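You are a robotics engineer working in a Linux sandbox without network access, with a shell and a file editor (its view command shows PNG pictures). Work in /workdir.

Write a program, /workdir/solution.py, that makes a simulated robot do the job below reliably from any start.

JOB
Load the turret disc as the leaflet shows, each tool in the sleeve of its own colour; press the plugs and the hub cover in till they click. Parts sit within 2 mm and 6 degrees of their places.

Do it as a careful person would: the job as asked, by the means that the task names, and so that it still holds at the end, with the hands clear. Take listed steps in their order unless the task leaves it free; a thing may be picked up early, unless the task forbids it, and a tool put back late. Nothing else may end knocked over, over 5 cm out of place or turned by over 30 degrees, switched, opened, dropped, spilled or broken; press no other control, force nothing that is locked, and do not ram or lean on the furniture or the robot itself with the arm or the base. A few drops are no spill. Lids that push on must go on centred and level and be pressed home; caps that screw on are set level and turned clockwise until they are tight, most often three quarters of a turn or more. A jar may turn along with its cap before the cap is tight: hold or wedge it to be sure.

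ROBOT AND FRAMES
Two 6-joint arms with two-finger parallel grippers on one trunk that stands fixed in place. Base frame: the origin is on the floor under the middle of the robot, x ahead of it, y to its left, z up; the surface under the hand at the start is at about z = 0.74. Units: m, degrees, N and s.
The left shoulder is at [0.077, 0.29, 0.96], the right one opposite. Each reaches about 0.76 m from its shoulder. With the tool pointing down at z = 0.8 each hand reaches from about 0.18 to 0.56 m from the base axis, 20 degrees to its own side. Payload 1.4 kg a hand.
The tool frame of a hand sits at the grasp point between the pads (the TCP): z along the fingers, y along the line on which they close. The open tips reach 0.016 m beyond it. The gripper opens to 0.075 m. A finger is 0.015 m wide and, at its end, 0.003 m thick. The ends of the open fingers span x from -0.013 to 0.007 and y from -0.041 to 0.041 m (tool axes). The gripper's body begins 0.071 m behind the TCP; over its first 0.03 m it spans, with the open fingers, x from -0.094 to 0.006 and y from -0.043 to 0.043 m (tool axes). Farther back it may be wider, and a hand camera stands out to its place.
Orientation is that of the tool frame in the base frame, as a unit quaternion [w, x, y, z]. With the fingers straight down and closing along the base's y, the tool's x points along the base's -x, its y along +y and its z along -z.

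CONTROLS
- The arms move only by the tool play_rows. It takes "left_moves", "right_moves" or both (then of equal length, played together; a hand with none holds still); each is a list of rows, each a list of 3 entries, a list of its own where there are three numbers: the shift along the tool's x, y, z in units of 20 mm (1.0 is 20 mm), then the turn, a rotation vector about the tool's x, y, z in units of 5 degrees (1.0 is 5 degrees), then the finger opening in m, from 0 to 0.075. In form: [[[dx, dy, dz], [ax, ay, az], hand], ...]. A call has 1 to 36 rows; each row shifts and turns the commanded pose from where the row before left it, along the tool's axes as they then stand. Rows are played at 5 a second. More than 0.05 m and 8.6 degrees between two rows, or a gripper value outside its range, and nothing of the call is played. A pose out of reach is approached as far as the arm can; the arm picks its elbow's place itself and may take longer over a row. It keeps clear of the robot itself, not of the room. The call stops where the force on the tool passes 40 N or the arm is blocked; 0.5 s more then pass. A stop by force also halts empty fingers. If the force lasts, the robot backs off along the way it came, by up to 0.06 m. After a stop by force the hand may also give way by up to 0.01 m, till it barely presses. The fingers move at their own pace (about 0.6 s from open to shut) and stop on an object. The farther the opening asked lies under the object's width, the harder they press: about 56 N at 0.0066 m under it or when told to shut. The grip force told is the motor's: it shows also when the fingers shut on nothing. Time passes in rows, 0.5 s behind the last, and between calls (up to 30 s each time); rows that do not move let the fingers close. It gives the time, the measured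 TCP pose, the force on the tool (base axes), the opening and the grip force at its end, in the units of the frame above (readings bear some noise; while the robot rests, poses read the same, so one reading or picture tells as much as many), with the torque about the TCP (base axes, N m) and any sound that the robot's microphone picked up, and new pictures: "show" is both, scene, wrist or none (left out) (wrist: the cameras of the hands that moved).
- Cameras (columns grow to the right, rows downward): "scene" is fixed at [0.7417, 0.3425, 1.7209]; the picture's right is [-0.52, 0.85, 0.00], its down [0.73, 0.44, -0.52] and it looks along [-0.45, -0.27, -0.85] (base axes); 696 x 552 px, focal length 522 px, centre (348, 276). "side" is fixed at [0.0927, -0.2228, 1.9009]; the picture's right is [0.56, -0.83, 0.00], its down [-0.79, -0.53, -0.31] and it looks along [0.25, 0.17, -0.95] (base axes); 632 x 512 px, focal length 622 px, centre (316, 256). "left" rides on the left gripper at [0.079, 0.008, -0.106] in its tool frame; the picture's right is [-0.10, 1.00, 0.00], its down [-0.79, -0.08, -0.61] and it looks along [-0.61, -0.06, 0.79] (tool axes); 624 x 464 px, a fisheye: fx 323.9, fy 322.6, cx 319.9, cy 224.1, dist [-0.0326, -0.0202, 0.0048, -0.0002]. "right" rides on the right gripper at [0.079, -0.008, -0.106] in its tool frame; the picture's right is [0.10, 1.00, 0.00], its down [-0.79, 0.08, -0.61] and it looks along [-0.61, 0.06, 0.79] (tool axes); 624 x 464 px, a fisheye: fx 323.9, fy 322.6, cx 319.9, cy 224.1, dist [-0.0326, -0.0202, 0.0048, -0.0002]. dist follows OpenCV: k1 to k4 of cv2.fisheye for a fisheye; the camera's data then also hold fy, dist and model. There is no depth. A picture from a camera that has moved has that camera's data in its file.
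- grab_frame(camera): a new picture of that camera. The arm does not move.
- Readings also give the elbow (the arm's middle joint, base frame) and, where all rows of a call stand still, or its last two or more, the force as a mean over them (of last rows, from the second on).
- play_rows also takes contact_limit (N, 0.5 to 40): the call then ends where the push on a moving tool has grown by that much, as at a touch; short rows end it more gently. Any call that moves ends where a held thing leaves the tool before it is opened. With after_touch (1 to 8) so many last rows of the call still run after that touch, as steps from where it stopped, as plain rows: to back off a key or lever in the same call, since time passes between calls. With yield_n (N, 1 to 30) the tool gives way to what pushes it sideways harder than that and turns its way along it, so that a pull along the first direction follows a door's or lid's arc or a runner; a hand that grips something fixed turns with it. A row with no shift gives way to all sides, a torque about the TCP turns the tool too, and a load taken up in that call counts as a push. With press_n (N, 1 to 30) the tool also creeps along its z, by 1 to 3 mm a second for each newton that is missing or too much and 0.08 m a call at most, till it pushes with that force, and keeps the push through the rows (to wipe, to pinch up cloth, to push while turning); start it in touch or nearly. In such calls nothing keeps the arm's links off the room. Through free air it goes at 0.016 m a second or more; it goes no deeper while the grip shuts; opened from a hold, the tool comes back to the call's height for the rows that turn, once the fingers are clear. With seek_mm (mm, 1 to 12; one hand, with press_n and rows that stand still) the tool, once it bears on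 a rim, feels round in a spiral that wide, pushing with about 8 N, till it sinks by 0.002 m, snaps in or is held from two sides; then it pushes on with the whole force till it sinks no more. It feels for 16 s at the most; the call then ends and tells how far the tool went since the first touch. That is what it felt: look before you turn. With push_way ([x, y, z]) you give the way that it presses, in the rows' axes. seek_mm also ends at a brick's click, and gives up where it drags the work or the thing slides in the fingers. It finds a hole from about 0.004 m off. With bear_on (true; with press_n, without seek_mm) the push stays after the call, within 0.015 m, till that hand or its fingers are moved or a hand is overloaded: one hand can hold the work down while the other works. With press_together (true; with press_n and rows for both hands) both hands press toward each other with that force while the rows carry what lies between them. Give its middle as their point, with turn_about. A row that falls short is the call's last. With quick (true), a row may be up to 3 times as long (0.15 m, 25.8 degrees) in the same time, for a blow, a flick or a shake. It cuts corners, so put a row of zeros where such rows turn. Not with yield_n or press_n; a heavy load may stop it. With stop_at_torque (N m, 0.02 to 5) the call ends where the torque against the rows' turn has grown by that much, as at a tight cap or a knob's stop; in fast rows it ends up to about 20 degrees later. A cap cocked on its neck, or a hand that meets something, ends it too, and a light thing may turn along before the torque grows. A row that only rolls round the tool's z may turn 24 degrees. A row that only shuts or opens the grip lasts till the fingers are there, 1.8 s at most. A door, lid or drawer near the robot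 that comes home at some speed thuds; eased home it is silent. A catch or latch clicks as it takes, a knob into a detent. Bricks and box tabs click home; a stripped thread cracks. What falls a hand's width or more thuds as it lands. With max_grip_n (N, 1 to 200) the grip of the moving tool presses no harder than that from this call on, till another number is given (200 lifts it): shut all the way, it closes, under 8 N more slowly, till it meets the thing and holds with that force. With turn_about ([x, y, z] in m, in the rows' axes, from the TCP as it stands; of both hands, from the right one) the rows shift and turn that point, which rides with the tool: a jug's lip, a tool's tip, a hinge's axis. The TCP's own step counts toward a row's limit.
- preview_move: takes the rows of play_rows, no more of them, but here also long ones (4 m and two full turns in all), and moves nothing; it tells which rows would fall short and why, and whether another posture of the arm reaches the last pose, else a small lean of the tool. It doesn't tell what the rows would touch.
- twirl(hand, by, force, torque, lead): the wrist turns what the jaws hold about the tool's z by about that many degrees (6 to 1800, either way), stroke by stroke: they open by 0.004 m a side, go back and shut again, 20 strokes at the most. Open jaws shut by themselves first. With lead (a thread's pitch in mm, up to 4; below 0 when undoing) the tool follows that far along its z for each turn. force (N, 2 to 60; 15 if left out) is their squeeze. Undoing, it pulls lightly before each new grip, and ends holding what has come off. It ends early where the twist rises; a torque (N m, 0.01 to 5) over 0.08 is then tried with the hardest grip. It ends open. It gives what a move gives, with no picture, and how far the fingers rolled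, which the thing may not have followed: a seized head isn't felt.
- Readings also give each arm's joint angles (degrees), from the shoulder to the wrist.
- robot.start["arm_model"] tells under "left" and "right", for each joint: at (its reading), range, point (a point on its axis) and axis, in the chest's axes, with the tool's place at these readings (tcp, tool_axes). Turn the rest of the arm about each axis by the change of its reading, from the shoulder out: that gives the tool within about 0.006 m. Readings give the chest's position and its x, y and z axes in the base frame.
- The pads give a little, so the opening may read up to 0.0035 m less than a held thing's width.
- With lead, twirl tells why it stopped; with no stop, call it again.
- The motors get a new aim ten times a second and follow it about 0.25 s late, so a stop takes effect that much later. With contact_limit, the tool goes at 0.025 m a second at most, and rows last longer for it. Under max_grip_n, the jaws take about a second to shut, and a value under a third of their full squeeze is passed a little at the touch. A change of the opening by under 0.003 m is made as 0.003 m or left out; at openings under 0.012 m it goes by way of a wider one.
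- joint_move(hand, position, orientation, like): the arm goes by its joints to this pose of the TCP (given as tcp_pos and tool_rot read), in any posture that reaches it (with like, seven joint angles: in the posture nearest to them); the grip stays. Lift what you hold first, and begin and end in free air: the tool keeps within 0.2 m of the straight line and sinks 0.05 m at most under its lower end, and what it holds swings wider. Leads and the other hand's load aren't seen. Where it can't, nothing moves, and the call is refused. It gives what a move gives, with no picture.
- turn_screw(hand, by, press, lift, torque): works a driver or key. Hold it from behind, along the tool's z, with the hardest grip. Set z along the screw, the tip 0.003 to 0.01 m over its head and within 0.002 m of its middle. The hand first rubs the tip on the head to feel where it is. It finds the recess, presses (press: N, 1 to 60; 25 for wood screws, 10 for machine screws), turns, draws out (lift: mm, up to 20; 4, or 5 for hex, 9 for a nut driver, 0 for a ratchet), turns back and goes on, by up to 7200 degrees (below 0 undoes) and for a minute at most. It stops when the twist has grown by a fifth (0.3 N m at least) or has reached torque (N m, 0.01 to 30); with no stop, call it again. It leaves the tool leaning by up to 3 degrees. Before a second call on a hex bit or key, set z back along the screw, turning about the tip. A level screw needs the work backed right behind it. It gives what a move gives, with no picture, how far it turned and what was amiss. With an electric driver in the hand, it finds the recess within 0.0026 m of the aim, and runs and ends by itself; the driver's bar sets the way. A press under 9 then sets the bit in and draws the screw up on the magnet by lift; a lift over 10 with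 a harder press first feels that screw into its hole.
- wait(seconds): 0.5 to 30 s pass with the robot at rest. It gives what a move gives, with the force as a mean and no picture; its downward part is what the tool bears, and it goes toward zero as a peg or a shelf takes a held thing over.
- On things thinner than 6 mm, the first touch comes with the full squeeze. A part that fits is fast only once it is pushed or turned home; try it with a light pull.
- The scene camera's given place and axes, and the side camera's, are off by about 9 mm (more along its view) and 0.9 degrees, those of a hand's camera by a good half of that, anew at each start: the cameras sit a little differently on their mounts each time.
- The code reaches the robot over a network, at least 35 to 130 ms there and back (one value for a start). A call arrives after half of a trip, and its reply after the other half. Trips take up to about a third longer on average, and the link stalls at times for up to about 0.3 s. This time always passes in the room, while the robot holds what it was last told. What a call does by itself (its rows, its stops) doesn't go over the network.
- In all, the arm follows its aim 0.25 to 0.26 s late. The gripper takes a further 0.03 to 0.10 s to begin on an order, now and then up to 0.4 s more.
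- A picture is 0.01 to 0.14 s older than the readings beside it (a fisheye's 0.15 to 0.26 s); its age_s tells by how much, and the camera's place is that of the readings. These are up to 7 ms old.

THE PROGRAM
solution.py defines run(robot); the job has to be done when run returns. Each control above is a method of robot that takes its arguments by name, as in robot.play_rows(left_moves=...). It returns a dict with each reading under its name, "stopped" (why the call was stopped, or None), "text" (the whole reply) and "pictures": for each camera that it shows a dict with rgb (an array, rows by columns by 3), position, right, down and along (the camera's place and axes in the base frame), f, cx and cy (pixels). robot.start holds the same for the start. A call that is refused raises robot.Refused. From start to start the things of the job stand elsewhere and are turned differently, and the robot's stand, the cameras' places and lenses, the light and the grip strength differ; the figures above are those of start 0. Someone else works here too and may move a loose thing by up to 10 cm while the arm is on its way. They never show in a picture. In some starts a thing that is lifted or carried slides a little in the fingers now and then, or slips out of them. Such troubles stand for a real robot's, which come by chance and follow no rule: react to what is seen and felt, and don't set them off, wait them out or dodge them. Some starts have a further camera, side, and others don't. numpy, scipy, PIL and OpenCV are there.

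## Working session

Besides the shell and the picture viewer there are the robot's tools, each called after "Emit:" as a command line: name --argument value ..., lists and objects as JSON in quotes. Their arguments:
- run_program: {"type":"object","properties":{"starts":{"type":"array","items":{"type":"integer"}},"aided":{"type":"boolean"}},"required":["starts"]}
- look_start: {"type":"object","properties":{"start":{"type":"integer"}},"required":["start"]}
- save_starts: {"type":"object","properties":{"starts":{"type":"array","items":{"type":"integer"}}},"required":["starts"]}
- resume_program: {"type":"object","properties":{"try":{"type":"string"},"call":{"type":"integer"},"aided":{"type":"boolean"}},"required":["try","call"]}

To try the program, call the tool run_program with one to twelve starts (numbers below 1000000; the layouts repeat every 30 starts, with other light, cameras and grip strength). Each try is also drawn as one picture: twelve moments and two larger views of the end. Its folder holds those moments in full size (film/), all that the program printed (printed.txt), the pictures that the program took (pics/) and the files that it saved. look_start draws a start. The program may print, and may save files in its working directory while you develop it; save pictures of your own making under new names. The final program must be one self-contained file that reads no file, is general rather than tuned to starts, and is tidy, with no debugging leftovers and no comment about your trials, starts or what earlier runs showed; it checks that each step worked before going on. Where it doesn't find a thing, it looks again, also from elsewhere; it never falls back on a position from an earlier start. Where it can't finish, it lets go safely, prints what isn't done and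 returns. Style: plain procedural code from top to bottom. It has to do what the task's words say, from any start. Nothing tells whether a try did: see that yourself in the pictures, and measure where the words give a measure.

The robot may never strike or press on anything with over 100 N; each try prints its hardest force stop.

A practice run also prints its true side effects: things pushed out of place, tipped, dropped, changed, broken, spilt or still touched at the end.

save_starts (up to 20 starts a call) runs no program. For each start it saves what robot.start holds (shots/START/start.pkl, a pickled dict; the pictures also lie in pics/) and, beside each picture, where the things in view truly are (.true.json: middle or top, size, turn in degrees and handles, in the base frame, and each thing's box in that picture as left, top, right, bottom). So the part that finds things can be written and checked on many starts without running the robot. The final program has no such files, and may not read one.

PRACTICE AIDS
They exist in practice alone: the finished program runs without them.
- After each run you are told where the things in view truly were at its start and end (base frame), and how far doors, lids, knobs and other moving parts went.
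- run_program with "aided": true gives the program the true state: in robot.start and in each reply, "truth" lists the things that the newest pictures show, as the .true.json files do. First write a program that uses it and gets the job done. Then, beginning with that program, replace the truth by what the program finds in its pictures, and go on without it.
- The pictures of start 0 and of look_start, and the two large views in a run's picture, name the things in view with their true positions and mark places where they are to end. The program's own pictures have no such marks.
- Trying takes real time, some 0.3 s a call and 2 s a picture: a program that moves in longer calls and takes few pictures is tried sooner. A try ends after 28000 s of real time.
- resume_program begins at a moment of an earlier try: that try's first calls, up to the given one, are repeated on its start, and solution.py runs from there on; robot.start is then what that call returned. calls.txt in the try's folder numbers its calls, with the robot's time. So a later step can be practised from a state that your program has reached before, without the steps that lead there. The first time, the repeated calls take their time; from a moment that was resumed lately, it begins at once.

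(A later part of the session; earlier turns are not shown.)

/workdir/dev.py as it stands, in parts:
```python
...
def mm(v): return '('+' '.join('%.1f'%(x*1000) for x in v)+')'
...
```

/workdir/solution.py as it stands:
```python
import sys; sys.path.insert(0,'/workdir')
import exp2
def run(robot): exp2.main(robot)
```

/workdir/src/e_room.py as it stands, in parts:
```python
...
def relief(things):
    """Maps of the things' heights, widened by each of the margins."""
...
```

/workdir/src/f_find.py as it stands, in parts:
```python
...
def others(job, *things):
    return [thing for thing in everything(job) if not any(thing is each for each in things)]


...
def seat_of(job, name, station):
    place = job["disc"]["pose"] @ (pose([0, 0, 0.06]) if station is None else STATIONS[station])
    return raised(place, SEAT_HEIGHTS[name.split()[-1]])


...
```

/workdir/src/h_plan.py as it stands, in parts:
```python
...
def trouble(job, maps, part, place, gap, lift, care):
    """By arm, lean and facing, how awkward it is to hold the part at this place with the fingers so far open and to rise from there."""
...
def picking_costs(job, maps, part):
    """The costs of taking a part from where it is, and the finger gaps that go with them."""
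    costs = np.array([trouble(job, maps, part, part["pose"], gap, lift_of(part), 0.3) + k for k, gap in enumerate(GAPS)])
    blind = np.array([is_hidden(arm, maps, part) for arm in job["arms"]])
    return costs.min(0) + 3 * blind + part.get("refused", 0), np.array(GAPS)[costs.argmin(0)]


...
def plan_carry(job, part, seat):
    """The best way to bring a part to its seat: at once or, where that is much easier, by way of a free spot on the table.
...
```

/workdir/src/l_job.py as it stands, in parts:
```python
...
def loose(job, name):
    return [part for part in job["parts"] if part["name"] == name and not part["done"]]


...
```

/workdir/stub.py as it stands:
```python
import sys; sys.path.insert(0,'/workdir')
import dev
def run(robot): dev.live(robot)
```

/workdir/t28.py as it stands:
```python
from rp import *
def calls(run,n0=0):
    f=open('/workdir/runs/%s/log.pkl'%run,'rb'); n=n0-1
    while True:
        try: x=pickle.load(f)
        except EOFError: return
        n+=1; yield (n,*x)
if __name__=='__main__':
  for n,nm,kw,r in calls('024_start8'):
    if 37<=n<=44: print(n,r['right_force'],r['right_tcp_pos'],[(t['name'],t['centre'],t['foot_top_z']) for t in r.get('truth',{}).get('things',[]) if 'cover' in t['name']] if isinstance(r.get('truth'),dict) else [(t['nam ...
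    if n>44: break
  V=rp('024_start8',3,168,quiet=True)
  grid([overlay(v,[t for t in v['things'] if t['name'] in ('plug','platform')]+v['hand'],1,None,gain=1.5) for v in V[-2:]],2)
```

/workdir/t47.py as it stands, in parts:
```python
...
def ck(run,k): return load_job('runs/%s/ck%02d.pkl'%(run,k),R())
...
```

```bash
cd /workdir && cat t17.py && export OMP_NUM_THREADS=1 OPENBLAS_NUM_THREADS=1 && ls runs | tr '\n' ' ' && (timeout 550 python t17.py 027_start11 027_start16 028_start26 027_start10 > v/a.txt 2>&1 & timeout 550 python t17.py 020_start7 028_start22 028_start24 028_start21 > v/b.txt 2>&1; wait; cat v/a.txt v/b.txt | cut -c1-250)
```

```text
from dev import *
from t28 import calls
def survey_of(run):
    job=None
    for n,nm,kw,r in calls(run):
        if n>22: break
        for p in r['pictures'].values(): p['rgb']=cv2.imdecode(p.pop('png'),cv2.IMREAD_COLOR)
        if not n: job=dict(arms=[start_arm(r,h) for h in HANDS],views=[],parts=[],step=None)
        for a in job['arms']:
            if n: take_readings(a,r)
            if a['hand'] in r['pictures']: job['views'].append(make_view(a,r['pictures'][a['hand']]))
    return job
if __name__=='__main__':
  for run in sys.argv[1:]:
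    s=int(run.split('start')[1]); job=survey_of(run); V=job['views']; t=time.time()
    learn_room(job,V); find_parts(job,V,*table_bounds(job)); miss=missing_parts(job); T=aligned_truth(job,s)
    e=np.array([x[1] for x in fix_errors(job)]); bad=[]
    for u in T:
        c=[p for p in job['parts'] if p['name']==u['name']]
        if not c: continue
        p=min(c,key=lambda p:np.linalg.norm(u['pose'][:2,3]-p['pose'][:2,3])); d=np.linalg.norm(u['pose'][:3,3]-p['pose'][:3,3]); y=abs(wrapped(heading(p['pose'])-heading(u['pose'])))/DEG*(u['name']=='holder')
        if d>0.0035 or y>2.5: bad.append('%s %.1fmm %.0fdeg'%(u['name'],d*1000,y))
    w=sorted(job['parts'],key=lambda p:p['rating'])[:2]
    print(s,'disc',job['disc']['pose'][:2,3],len(e),'rms %.2f %.2f'%(np.sqrt((e[:,:3]**2).mean()),np.sqrt((e[:,3:]**2).mean())),'miss',miss,['%.2f'%f['rating'] for f in job['fixtures'][3:]],'bad',bad,[(p['name'],'%.2f'%p['rating']) for p in w],'%.0fs'%(time.time()-t),flush=True)
    job.pop('candidates'); pickle.dump(job,open('v/job%d.pkl'%s,'wb'))
003_start4 004_start0 005_start0 006_start0 006_start1 007_start1 007_start3 008_start0 009_start0 010_start0 011_start0 012_start0 013_start0 014_start0 015_start0 015_start14 015_start17 015_start2 015_start7 015_start8 016_start0 017_start0 018_start0 019_start0 020_start0 020_start1 020_start2 020_start3 020_start4 020_start5 020_start6 020_start7 020_start8 020_start9 021_start0 022_start0 022_start1 023_start0 024_start2 024_start8 025_start0 025_start1 025_start2 025_start3 025_start4 025_start8 026_start4 027_start10 027_start11 027_start12 027_start13 027_start15 027_start16 027_start18 027_start7 028_start19 028_start20 028_start21 028_start22 028_start23 028_start24 028_start25 028_start26 029_start21 11 disc [ 0.479 -0.055] 12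 rms 0.67 0.16 miss [] ['1.48', '1.41', '1.23'] bad ['holder 6.2mm 0deg'] [('blue sleeve', '0.87'), ('holder', '0.88')] 54s
16 disc [0.384 0.083] 14 rms 0.50 0.12 miss [] ['1.49', '1.51', '1.22'] bad [] [('holder', '0.87'), ('red tool', '0.92')] 43s
26 disc [0.483 0.046] 12 rms 0.72 0.16 miss [] ['1.53', '1.38', '1.17'] bad [] [('holder', '0.79'), ('white tool', '0.99')] 44s
10 disc [0.419 0.108] 14 rms 0.55 0.15 miss [] ['1.48', '1.51', '1.17'] bad [] [('holder', '0.97'), ('white tool', '1.05')] 36s
   -   found blue sleeve (403.7 -563.4 752.1) tilt 82 rating 1.24 share 0.75
7 disc [ 0.429 -0.098] 13 rms 0.64 0.15 miss [] ['1.49', '1.37', '1.18'] bad ['blue sleeve 27.2mm 0deg'] [('red tool', '0.96'), ('green tool', '1.09')] 39s
22 disc [0.428 0.094] 16 rms 0.46 0.13 miss [] ['1.48', '1.47', '1.24'] bad [] [('white tool', '1.01'), ('holder', '1.16')] 28s
24 disc [0.468 0.115] 14 rms 0.61 0.13 miss [] ['1.57', '1.35', '1.14'] bad [] [('green sleeve', '0.97'), ('holder', '1.13')] 31s
21 disc [ 0.476 -0.047] 15 rms 0.67 0.13 miss [] ['1.53', '1.52', '1.16'] bad [] [('holder', '1.12'), ('holder', '1.15')] 25s
```

```bash
cd /workdir && cp stub.py solution.py && rm -rf v/src_030 && cp -r src v/src_030
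```

```text
(no output)
```

Emit:
run_program --starts '[27,28,29,51,54,52,56,40]'

```text
start 27: the program ran to its end; ended at 944 s after 537 calls; force stops 0; side effects: none; picture: runs/030_start27/film.png
truly, at the start (base frame, m): tool holder middle [0.301, 0.433, 0.775], turned 119.0 degrees; red reducing sleeve middle [0.257, -0.24, 0.758], turned 46.0 degrees; spotting drill middle [0.467, -0.358, 0.786], turned -90.0 degrees; tool holder middle [0.533, 0.505, 0.775], turned -2.0 degrees; blue reducing sleeve middle [0.509, -0.385, 0.758], turned 50.0 degrees; twist drill middle [0.466, -0.196, 0.798], turned -90.0 degrees; tool holder middle [0.346, 0.233, 0.775], turned 128.0 degrees; green reducing sleeve middle [0.329, 0.156, 0.758], turned 59.0 degrees; reamer middle [0.467, -0.304, 0.794], turned -90.0 degrees; tool holder middle [0.64, 0.347, 0.775], turned 121.0 degrees; white reducing sleeve middle [0.254, -0.084, 0.758], turned 98.0 degrees; countersink middle [0.303, -0.307, 0.782], turned -24.0 degrees; tool holder middle [0.424, 0.34, 0.781], turned -180.0 degrees; orange reducing sleeve middle [0.585, -0.074, 0.758], turned 37.0 degrees; bar stop middle [0.32, -0.183, 0.778], turned -169.0 degrees; blanking plug middle [0.251, 0.134, 0.753], turned -118.0 degrees
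truly, at the end (base frame, m): tool holder middle [0.49, -0.01, 0.799], turned -45.0 degrees; red reducing sleeve middle [0.345, 0.05, 0.826], turned 77.0 degrees; spotting drill middle [0.345, 0.05, 0.849], turned -29.0 degrees; tool holder middle [0.515, 0.05, 0.799], turned 0.0 degrees; blue reducing sleeve middle [0.37, -0.01, 0.826], turned 110.0 degrees; twist drill middle [0.37, -0.01, 0.86], turned -60.0 degrees; tool holder middle [0.43, 0.135, 0.799], turned 90.0 degrees; green reducing sleeve middle [0.49, -0.01, 0.826], turned 75.0 degrees; reamer middle [0.49, -0.01, 0.856], turned -60.0 degrees; tool holder middle [0.345, 0.05, 0.799], turned -180.0 degrees; white reducing sleeve middle [0.515, 0.05, 0.826], turned 145.0 degrees; countersink middle [0.515, 0.05, 0.848], turned -38.0 degrees; tool holder middle [0.37, -0.01, 0.799], turned -135.0 degrees; orange reducing sleeve middle [0.43, 0.135, 0.826], turned 68.0 degrees; bar stop middle [0.43, 0.135, 0.844], turned -138.0 degrees; blanking plug middle [0.43, -0.035, 0.802], turned -147.0 degrees

start 28: the program ran to its end; ended at 1381 s after 587 calls; force stops 0; side effects: none; picture: runs/030_start28/film.png
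truly, at the start (base frame, m): tool holder middle [0.254, 0.34, 0.775], turned 148.0 degrees; red reducing sleeve middle [0.521, -0.136, 0.758], turned -44.0 degrees; spotting drill middle [0.433, -0.386, 0.786], turned -93.0 degrees; tool holder middle [0.567, 0.065, 0.775], turned -44.0 degrees; blue reducing sleeve middle [0.238, -0.233, 0.758], turned 173.0 degrees; twist drill middle [0.442, -0.224, 0.798], turned -93.0 degrees; tool holder middle [0.663, 0.295, 0.775], turned -34.0 degrees; green reducing sleeve middle [0.541, -0.463, 0.758], turned -48.0 degrees; reamer middle [0.436, -0.332, 0.794], turned -93.0 degrees; tool holder middle [0.344, 0.402, 0.775], turned 65.0 degrees; white reducing sleeve middle [0.544, -0.212, 0.758], turned 111.0 degrees; countersink middle [0.235, 0.045, 0.782], turned 51.0 degrees; tool holder middle [0.448, 0.464, 0.775], turned 158.0 degrees; orange reducing sleeve middle [0.572, -0.303, 0.758], turned 60.0 degrees; bar stop middle [0.296, -0.126, 0.778], turned 77.0 degrees; blanking plug middle [0.255, 0.248, 0.753], turned 69.0 degrees
truly, at the end (base frame, m): tool holder middle [0.37, -0.06, 0.799], turned -135.0 degrees; red reducing sleeve middle [0.521, -0.136, 0.758], turned -44.0 degrees; spotting drill middle [0.433, -0.386, 0.786], turned -93.0 degrees; tool holder middle [0.653, 0.085, 0.762], turned 30.0 degrees; blue reducing sleeve middle [0.238, -0.233, 0.758], turned 173.0 degrees; twist drill middle [0.442, -0.224, 0.798], turned -93.0 degrees; tool holder middle [0.43, 0.085, 0.799], turned 91.0 degrees; green reducing sleeve middle [0.541, -0.463, 0.758], turned -48.0 degrees; reamer middle [0.436, -0.332, 0.794], turned -93.0 degrees; tool holder middle [0.515, 0.0, 0.799], turned 2.0 degrees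; white reducing sleeve middle [0.544, -0.212, 0.758], turned 111.0 degrees; countersink middle [0.235, 0.045, 0.782], turned 51.0 degrees; tool holder middle [0.49, -0.06, 0.799], turned -45.0 degrees; orange reducing sleeve middle [0.572, -0.303, 0.758], turned 60.0 degrees; bar stop middle [0.296, -0.126, 0.778], turned 77.0 degrees; blanking plug middle [0.37, 0.06, 0.802], turned 55.0 degrees

start 29: the program ran to its end; ended at 897 s after 498 calls; force stops 0; side effects: none; picture: runs/030_start29/film.png
truly, at the start (base frame, m): tool holder middle [0.375, 0.466, 0.775], turned -33.0 degrees; red reducing sleeve middle [0.524, -0.132, 0.758], turned -140.0 degrees; spotting drill middle [0.49, -0.408, 0.786], turned -90.0 degrees; tool holder middle [0.294, 0.153, 0.775], turned 27.0 degrees; blue reducing sleeve middle [0.287, -0.305, 0.758], turned 63.0 degrees; twist drill middle [0.49, -0.246, 0.798], turned -90.0 degrees; tool holder middle [0.496, 0.216, 0.781], turned -180.0 degrees; green reducing sleeve middle [0.546, -0.397, 0.758], turned 111.0 degrees; reamer middle [0.49, -0.354, 0.794], turned -90.0 degrees; tool holder middle [0.424, 0.364, 0.781], turned -180.0 degrees; white reducing sleeve middle [0.351, -0.345, 0.758], turned 75.0 degrees; countersink middle [0.464, -0.144, 0.782], turned -44.0 degrees; tool holder middle [0.318, 0.223, 0.775], turned -4.0 degrees; orange reducing sleeve middle [0.533, -0.204, 0.758], turned 3.0 degrees; bar stop middle [0.351, -0.455, 0.778], turned -83.0 degrees; blanking plug middle [0.591, 0.126, 0.753], turned -117.0 degrees
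truly, at the end (base frame, m): tool holder middle [0.515, 0.0, 0.799], turned 0.0 degrees; red reducing sleeve middle [0.345, 0.0, 0.826], turned -65.0 degrees; spotting drill middle [0.345, 0.0, 0.849], turned -30.0 degrees; tool holder middle [0.49, -0.06, 0.799], turned -45.0 degrees; blue reducing sleeve middle [0.37, -0.06, 0.826], turned 107.0 degrees; twist drill middle [0.37, -0.06, 0.86], turned -60.0 degrees; tool holder middle [0.37, -0.06, 0.799], turned -135.0 degrees; green reducing sleeve middle [0.49, -0.06, 0.826], turned 154.0 degrees; reamer middle [0.49, -0.06, 0.856], turned -60.0 degrees; tool holder middle [0.43, 0.085, 0.799], turned 89.0 degrees; white reducing sleeve middle [0.515, 0.0, 0.826], turned 77.0 degrees; countersink middle [0.515, 0.0, 0.848], turned -74.0 degrees; tool holder middle [0.345, 0.0, 0.799], turned 180.0 degrees; orange reducing sleeve middle [0.43, 0.085, 0.826], turned 34.0 degrees; bar stop middle [0.43, 0.085, 0.844], turned -9.0 degrees; blanking plug middle [0.43, -0.085, 0.802], turned -146.0 degrees

start 51: the program ran to its end; ended at 1027 s after 557 calls; force stops 0; side effects: none; picture: runs/030_start51/film.png
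truly, at the start (base frame, m): tool holder middle [0.624, 0.161, 0.775], turned 91.0 degrees; red reducing sleeve middle [0.375, -0.479, 0.758], turned -49.0 degrees; spotting drill middle [0.54, -0.458, 0.786], turned -90.0 degrees; tool holder middle [0.532, 0.438, 0.775], turned 30.0 degrees; blue reducing sleeve middle [0.334, -0.193, 0.758], turned -123.0 degrees; twist drill middle [0.54, -0.296, 0.798], turned -90.0 degrees; tool holder middle [0.686, 0.36, 0.775], turned -87.0 degrees; green reducing sleeve middle [0.612, -0.317, 0.758], turned -38.0 degrees; reamer middle [0.54, -0.404, 0.794], turned -90.0 degrees; tool holder middle [0.36, 0.052, 0.775], turned 82.0 degrees; white reducing sleeve middle [0.631, -0.413, 0.758], turned 169.0 degrees; countersink middle [0.406, -0.385, 0.782], turned -6.0 degrees; tool holder middle [0.455, 0.42, 0.775], turned -6.0 degrees; orange reducing sleeve middle [0.633, -0.248, 0.758], turned 151.0 degrees; bar stop middle [0.566, -0.161, 0.778], turned -127.0 degrees; blanking plug middle [0.304, 0.133, 0.753], turned -160.0 degrees
truly, at the end (base frame, m): tool holder middle [0.48, 0.035, 0.799], turned 90.0 degrees; red reducing sleeve middle [0.395, -0.05, 0.826], turned 11.0 degrees; spotting drill middle [0.395, -0.05, 0.849], turned -45.0 degrees; tool holder middle [0.42, -0.11, 0.799], turned -135.0 degrees; blue reducing sleeve middle [0.42, -0.11, 0.826], turned -107.0 degrees; twist drill middle [0.42, -0.11, 0.86], turned -60.0 degrees; tool holder middle [0.395, -0.05, 0.799], turned -180.0 degrees; green reducing sleeve middle [0.54, -0.11, 0.826], turned -21.0 degrees; reamer middle [0.54, -0.11, 0.856], turned -60.0 degrees; tool holder middle [0.565, -0.05, 0.799], turned -1.0 degrees; white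 reducing sleeve middle [0.565, -0.05, 0.826], turned -165.0 degrees; countersink middle [0.565, -0.05, 0.848], turned 44.0 degrees; tool holder middle [0.54, -0.11, 0.799], turned -46.0 degrees; orange reducing sleeve middle [0.48, 0.035, 0.826], turned -164.0 degrees; bar stop middle [0.48, 0.035, 0.844], turned -171.0 degrees; blanking plug middle [0.48, -0.135, 0.802], turned 156.0 degrees

start 54: the program ran to its end; ended at 960 s after 567 calls; force stops 1, the hardest at 40 N; side effects: none; picture: runs/030_start54/film.png
truly, at the start (base frame, m): tool holder middle [0.334, 0.367, 0.775], turned 96.0 degrees; red reducing sleeve middle [0.595, -0.252, 0.758], turned 106.0 degrees; spotting drill middle [0.545, -0.347, 0.786], turned -95.0 degrees; tool holder middle [0.405, 0.296, 0.775], turned 120.0 degrees; blue reducing sleeve middle [0.415, -0.287, 0.758], turned 41.0 degrees; twist drill middle [0.558, -0.186, 0.798], turned -95.0 degrees; tool holder middle [0.546, 0.316, 0.781], turned 180.0 degrees; green reducing sleeve middle [0.619, 0.152, 0.758], turned 120.0 degrees; reamer middle [0.55, -0.293, 0.794], turned -95.0 degrees; tool holder middle [0.331, 0.49, 0.775], turned -118.0 degrees; white reducing sleeve middle [0.4, -0.214, 0.758], turned 149.0 degrees; countersink middle [0.361, -0.127, 0.782], turned 143.0 degrees; tool holder middle [0.531, 0.593, 0.775], turned -167.0 degrees; orange reducing sleeve middle [0.339, -0.195, 0.758], turned 82.0 degrees; bar stop middle [0.642, -0.014, 0.778], turned -139.0 degrees; blanking plug middle [0.724, 0.413, 0.753], turned -16.0 degrees
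truly, at the end (base frame, m): tool holder middle [0.565, 0.1, 0.799], turned 0.0 degrees; red reducing sleeve middle [0.395, 0.1, 0.826], turned 137.0 degrees; spotting drill middle [0.395, 0.1, 0.849], turned -45.0 degrees; tool holder middle [0.48, 0.185, 0.799], turned 90.0 degrees; blue reducing sleeve middle [0.42, 0.04, 0.826], turned 89.0 degrees; twist drill middle [0.42, 0.04, 0.86], turned -60.0 degrees; tool holder middle [0.54, 0.04, 0.799], turned -44.0 degrees; green reducing sleeve middle [0.54, 0.04, 0.826], turned 64.0 degrees; reamer middle [0.54, 0.04, 0.856], turned -56.0 degrees; tool holder middle [0.42, 0.04, 0.799], turned -135.0 degrees; white reducing sleeve middle [0.565, 0.1, 0.826], turned 166.0 degrees; countersink middle [0.565, 0.1, 0.848], turned 175.0 degrees; tool holder middle [0.395, 0.1, 0.799], turned -180.0 degrees; orange reducing sleeve middle [0.48, 0.185, 0.826], turned 131.0 degrees; bar stop middle [0.48, 0.185, 0.844], turned -94.0 degrees; blanking plug middle [0.42, 0.16, 0.802], turned -88.0 degrees

start 52: the program ran to its end; ended at 994 s after 565 calls; force stops 0; side effects: none; picture: runs/030_start52/film.png
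truly, at the start (base frame, m): tool holder middle [0.293, 0.286, 0.775], turned 80.0 degrees; red reducing sleeve middle [0.445, -0.255, 0.758], turned -30.0 degrees; spotting drill middle [0.55, -0.346, 0.786], turned -89.0 degrees; tool holder middle [0.464, 0.557, 0.775], turned 23.0 degrees; blue reducing sleeve middle [0.574, -0.008, 0.758], turned 81.0 degrees; twist drill middle [0.547, -0.184, 0.798], turned -89.0 degrees; tool holder middle [0.359, 0.301, 0.775], turned 91.0 degrees; green reducing sleeve middle [0.437, -0.161, 0.758], turned 141.0 degrees; reamer middle [0.549, -0.292, 0.794], turned -89.0 degrees; tool holder middle [0.269, 0.387, 0.775], turned 173.0 degrees; white reducing sleeve middle [0.372, -0.281, 0.758], turned -167.0 degrees; countersink middle [0.237, 0.14, 0.782], turned 139.0 degrees; tool holder middle [0.609, 0.471, 0.775], turned 94.0 degrees; orange reducing sleeve middle [0.313, -0.306, 0.758], turned -104.0 degrees; bar stop middle [0.271, -0.035, 0.778], turned -110.0 degrees; blanking plug middle [0.318, 0.216, 0.753], turned -145.0 degrees
truly, at the end (base frame, m): tool holder middle [0.43, 0.185, 0.799], turned 90.0 degrees; red reducing sleeve middle [0.345, 0.1, 0.826], turned 29.0 degrees; spotting drill middle [0.345, 0.1, 0.849], turned -31.0 degrees; tool holder middle [0.515, 0.1, 0.799], turned 0.0 degrees; blue reducing sleeve middle [0.37, 0.04, 0.826], turned 79.0 degrees; twist drill middle [0.37, 0.04, 0.86], turned -59.0 degrees; tool holder middle [0.49, 0.04, 0.799], turned -44.0 degrees; green reducing sleeve middle [0.49, 0.04, 0.826], turned 169.0 degrees; reamer middle [0.49, 0.04, 0.856], turned -45.0 degrees; tool holder middle [0.37, 0.04, 0.799], turned -135.0 degrees; white reducing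 sleeve middle [0.515, 0.1, 0.826], turned -102.0 degrees; countersink middle [0.515, 0.1, 0.848], turned 153.0 degrees; tool holder middle [0.345, 0.1, 0.799], turned -180.0 degrees; orange reducing sleeve middle [0.43, 0.185, 0.826], turned -15.0 degrees; bar stop middle [0.43, 0.185, 0.844], turned -66.0 degrees; blanking plug middle [0.37, 0.16, 0.802], turned -130.0 degrees

start 56: the program ran to its end; ended at 940 s after 519 calls; force stops 0; side effects: none; picture: runs/030_start56/film.png
truly, at the start (base frame, m): tool holder middle [0.413, 0.528, 0.775], turned 11.0 degrees; red reducing sleeve middle [0.619, -0.185, 0.758], turned -1.0 degrees; spotting drill middle [0.54, -0.358, 0.786], turned -90.0 degrees; tool holder middle [0.354, 0.199, 0.775], turned 13.0 degrees; blue reducing sleeve middle [0.451, -0.442, 0.758], turned 14.0 degrees; twist drill middle [0.54, -0.196, 0.798], turned -90.0 degrees; tool holder middle [0.546, 0.266, 0.781], turned -180.0 degrees; green reducing sleeve middle [0.517, -0.095, 0.758], turned 166.0 degrees; reamer middle [0.54, -0.304, 0.794], turned -90.0 degrees; tool holder middle [0.736, 0.445, 0.775], turned -142.0 degrees; white reducing sleeve middle [0.606, -0.41, 0.758], turned -39.0 degrees; countersink middle [0.311, -0.005, 0.782], turned 60.0 degrees; tool holder middle [0.325, 0.352, 0.775], turned 72.0 degrees; orange reducing sleeve middle [0.53, -0.412, 0.758], turned 132.0 degrees; bar stop middle [0.643, -0.25, 0.778], turned -132.0 degrees; blanking plug middle [0.641, 0.307, 0.753], turned 142.0 degrees
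truly, at the end (base frame, m): tool holder middle [0.565, 0.05, 0.799], turned 0.0 degrees; red reducing sleeve middle [0.395, 0.05, 0.826], turned 29.0 degrees; spotting drill middle [0.395, 0.05, 0.849], turned -45.0 degrees; tool holder middle [0.54, -0.01, 0.799], turned -45.0 degrees; blue reducing sleeve middle [0.42, -0.01, 0.826], turned 75.0 degrees; twist drill middle [0.42, -0.01, 0.86], turned -60.0 degrees; tool holder middle [0.42, -0.01, 0.799], turned -135.0 degrees; green reducing sleeve middle [0.54, -0.01, 0.826], turned 105.0 degrees; reamer middle [0.54, -0.01, 0.856], turned -60.0 degrees; tool holder middle [0.395, 0.05, 0.799], turned -180.0 degrees; white reducing sleeve middle [0.565, 0.05, 0.826], turned 11.0 degrees; countersink middle [0.565, 0.05, 0.848], turned 75.0 degrees; tool holder middle [0.48, 0.135, 0.799], turned 90.0 degrees; orange reducing sleeve middle [0.48, 0.135, 0.826], turned -61.0 degrees; bar stop middle [0.48, 0.135, 0.844], turned -87.0 degrees; blanking plug middle [0.48, -0.035, 0.802], turned 96.0 degrees

start 40: the program ran to its end; ended at 872 s after 507 calls; force stops 0; side effects: none; picture: runs/030_start40/film.png
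truly, at the start (base frame, m): tool holder middle [0.265, 0.161, 0.775], turned -99.0 degrees; red reducing sleeve middle [0.587, 0.068, 0.758], turned 16.0 degrees; spotting drill middle [0.498, -0.318, 0.786], turned -88.0 degrees; tool holder middle [0.62, 0.43, 0.775], turned -107.0 degrees; blue reducing sleeve middle [0.36, -0.377, 0.758], turned 73.0 degrees; twist drill middle [0.493, -0.157, 0.798], turned -88.0 degrees; tool holder middle [0.318, 0.35, 0.775], turned 59.0 degrees; green reducing sleeve middle [0.535, -0.15, 0.758], turned 43.0 degrees; reamer middle [0.496, -0.265, 0.794], turned -88.0 degrees; tool holder middle [0.256, 0.525, 0.775], turned -86.0 degrees; white reducing sleeve middle [0.549, -0.031, 0.758], turned -61.0 degrees; countersink middle [0.242, 0.049, 0.782], turned -35.0 degrees; tool holder middle [0.378, 0.579, 0.775], turned 40.0 degrees; orange reducing sleeve middle [0.389, -0.1, 0.758], turned -169.0 degrees; bar stop middle [0.318, -0.075, 0.778], turned 160.0 degrees; blanking plug middle [0.606, 0.338, 0.753], turned -71.0 degrees
truly, at the end (base frame, m): tool holder middle [0.37, 0.04, 0.799], turned -135.0 degrees; red reducing sleeve middle [0.345, 0.1, 0.826], turned 2.0 degrees; spotting drill middle [0.345, 0.101, 0.849], turned -29.0 degrees; tool holder middle [0.345, 0.1, 0.799], turned 179.0 degrees; blue reducing sleeve middle [0.37, 0.04, 0.826], turned 135.0 degrees; twist drill middle [0.369, 0.04, 0.86], turned -60.0 degrees; tool holder middle [0.49, 0.04, 0.799], turned -45.0 degrees; green reducing sleeve middle [0.49, 0.04, 0.826], turned 119.0 degrees; reamer middle [0.49, 0.04, 0.856], turned -60.0 degrees; tool holder middle [0.43, 0.185, 0.799], turned 90.0 degrees; white reducing sleeve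 middle [0.515, 0.1, 0.826], turned -74.0 degrees; countersink middle [0.515, 0.1, 0.848], turned -3.0 degrees; tool holder middle [0.515, 0.1, 0.799], turned 1.0 degrees; orange reducing sleeve middle [0.43, 0.185, 0.826], turned 177.0 degrees; bar stop middle [0.43, 0.185, 0.844], turned -153.0 degrees; blanking plug middle [0.37, 0.16, 0.802], turned -100.0 degrees
```

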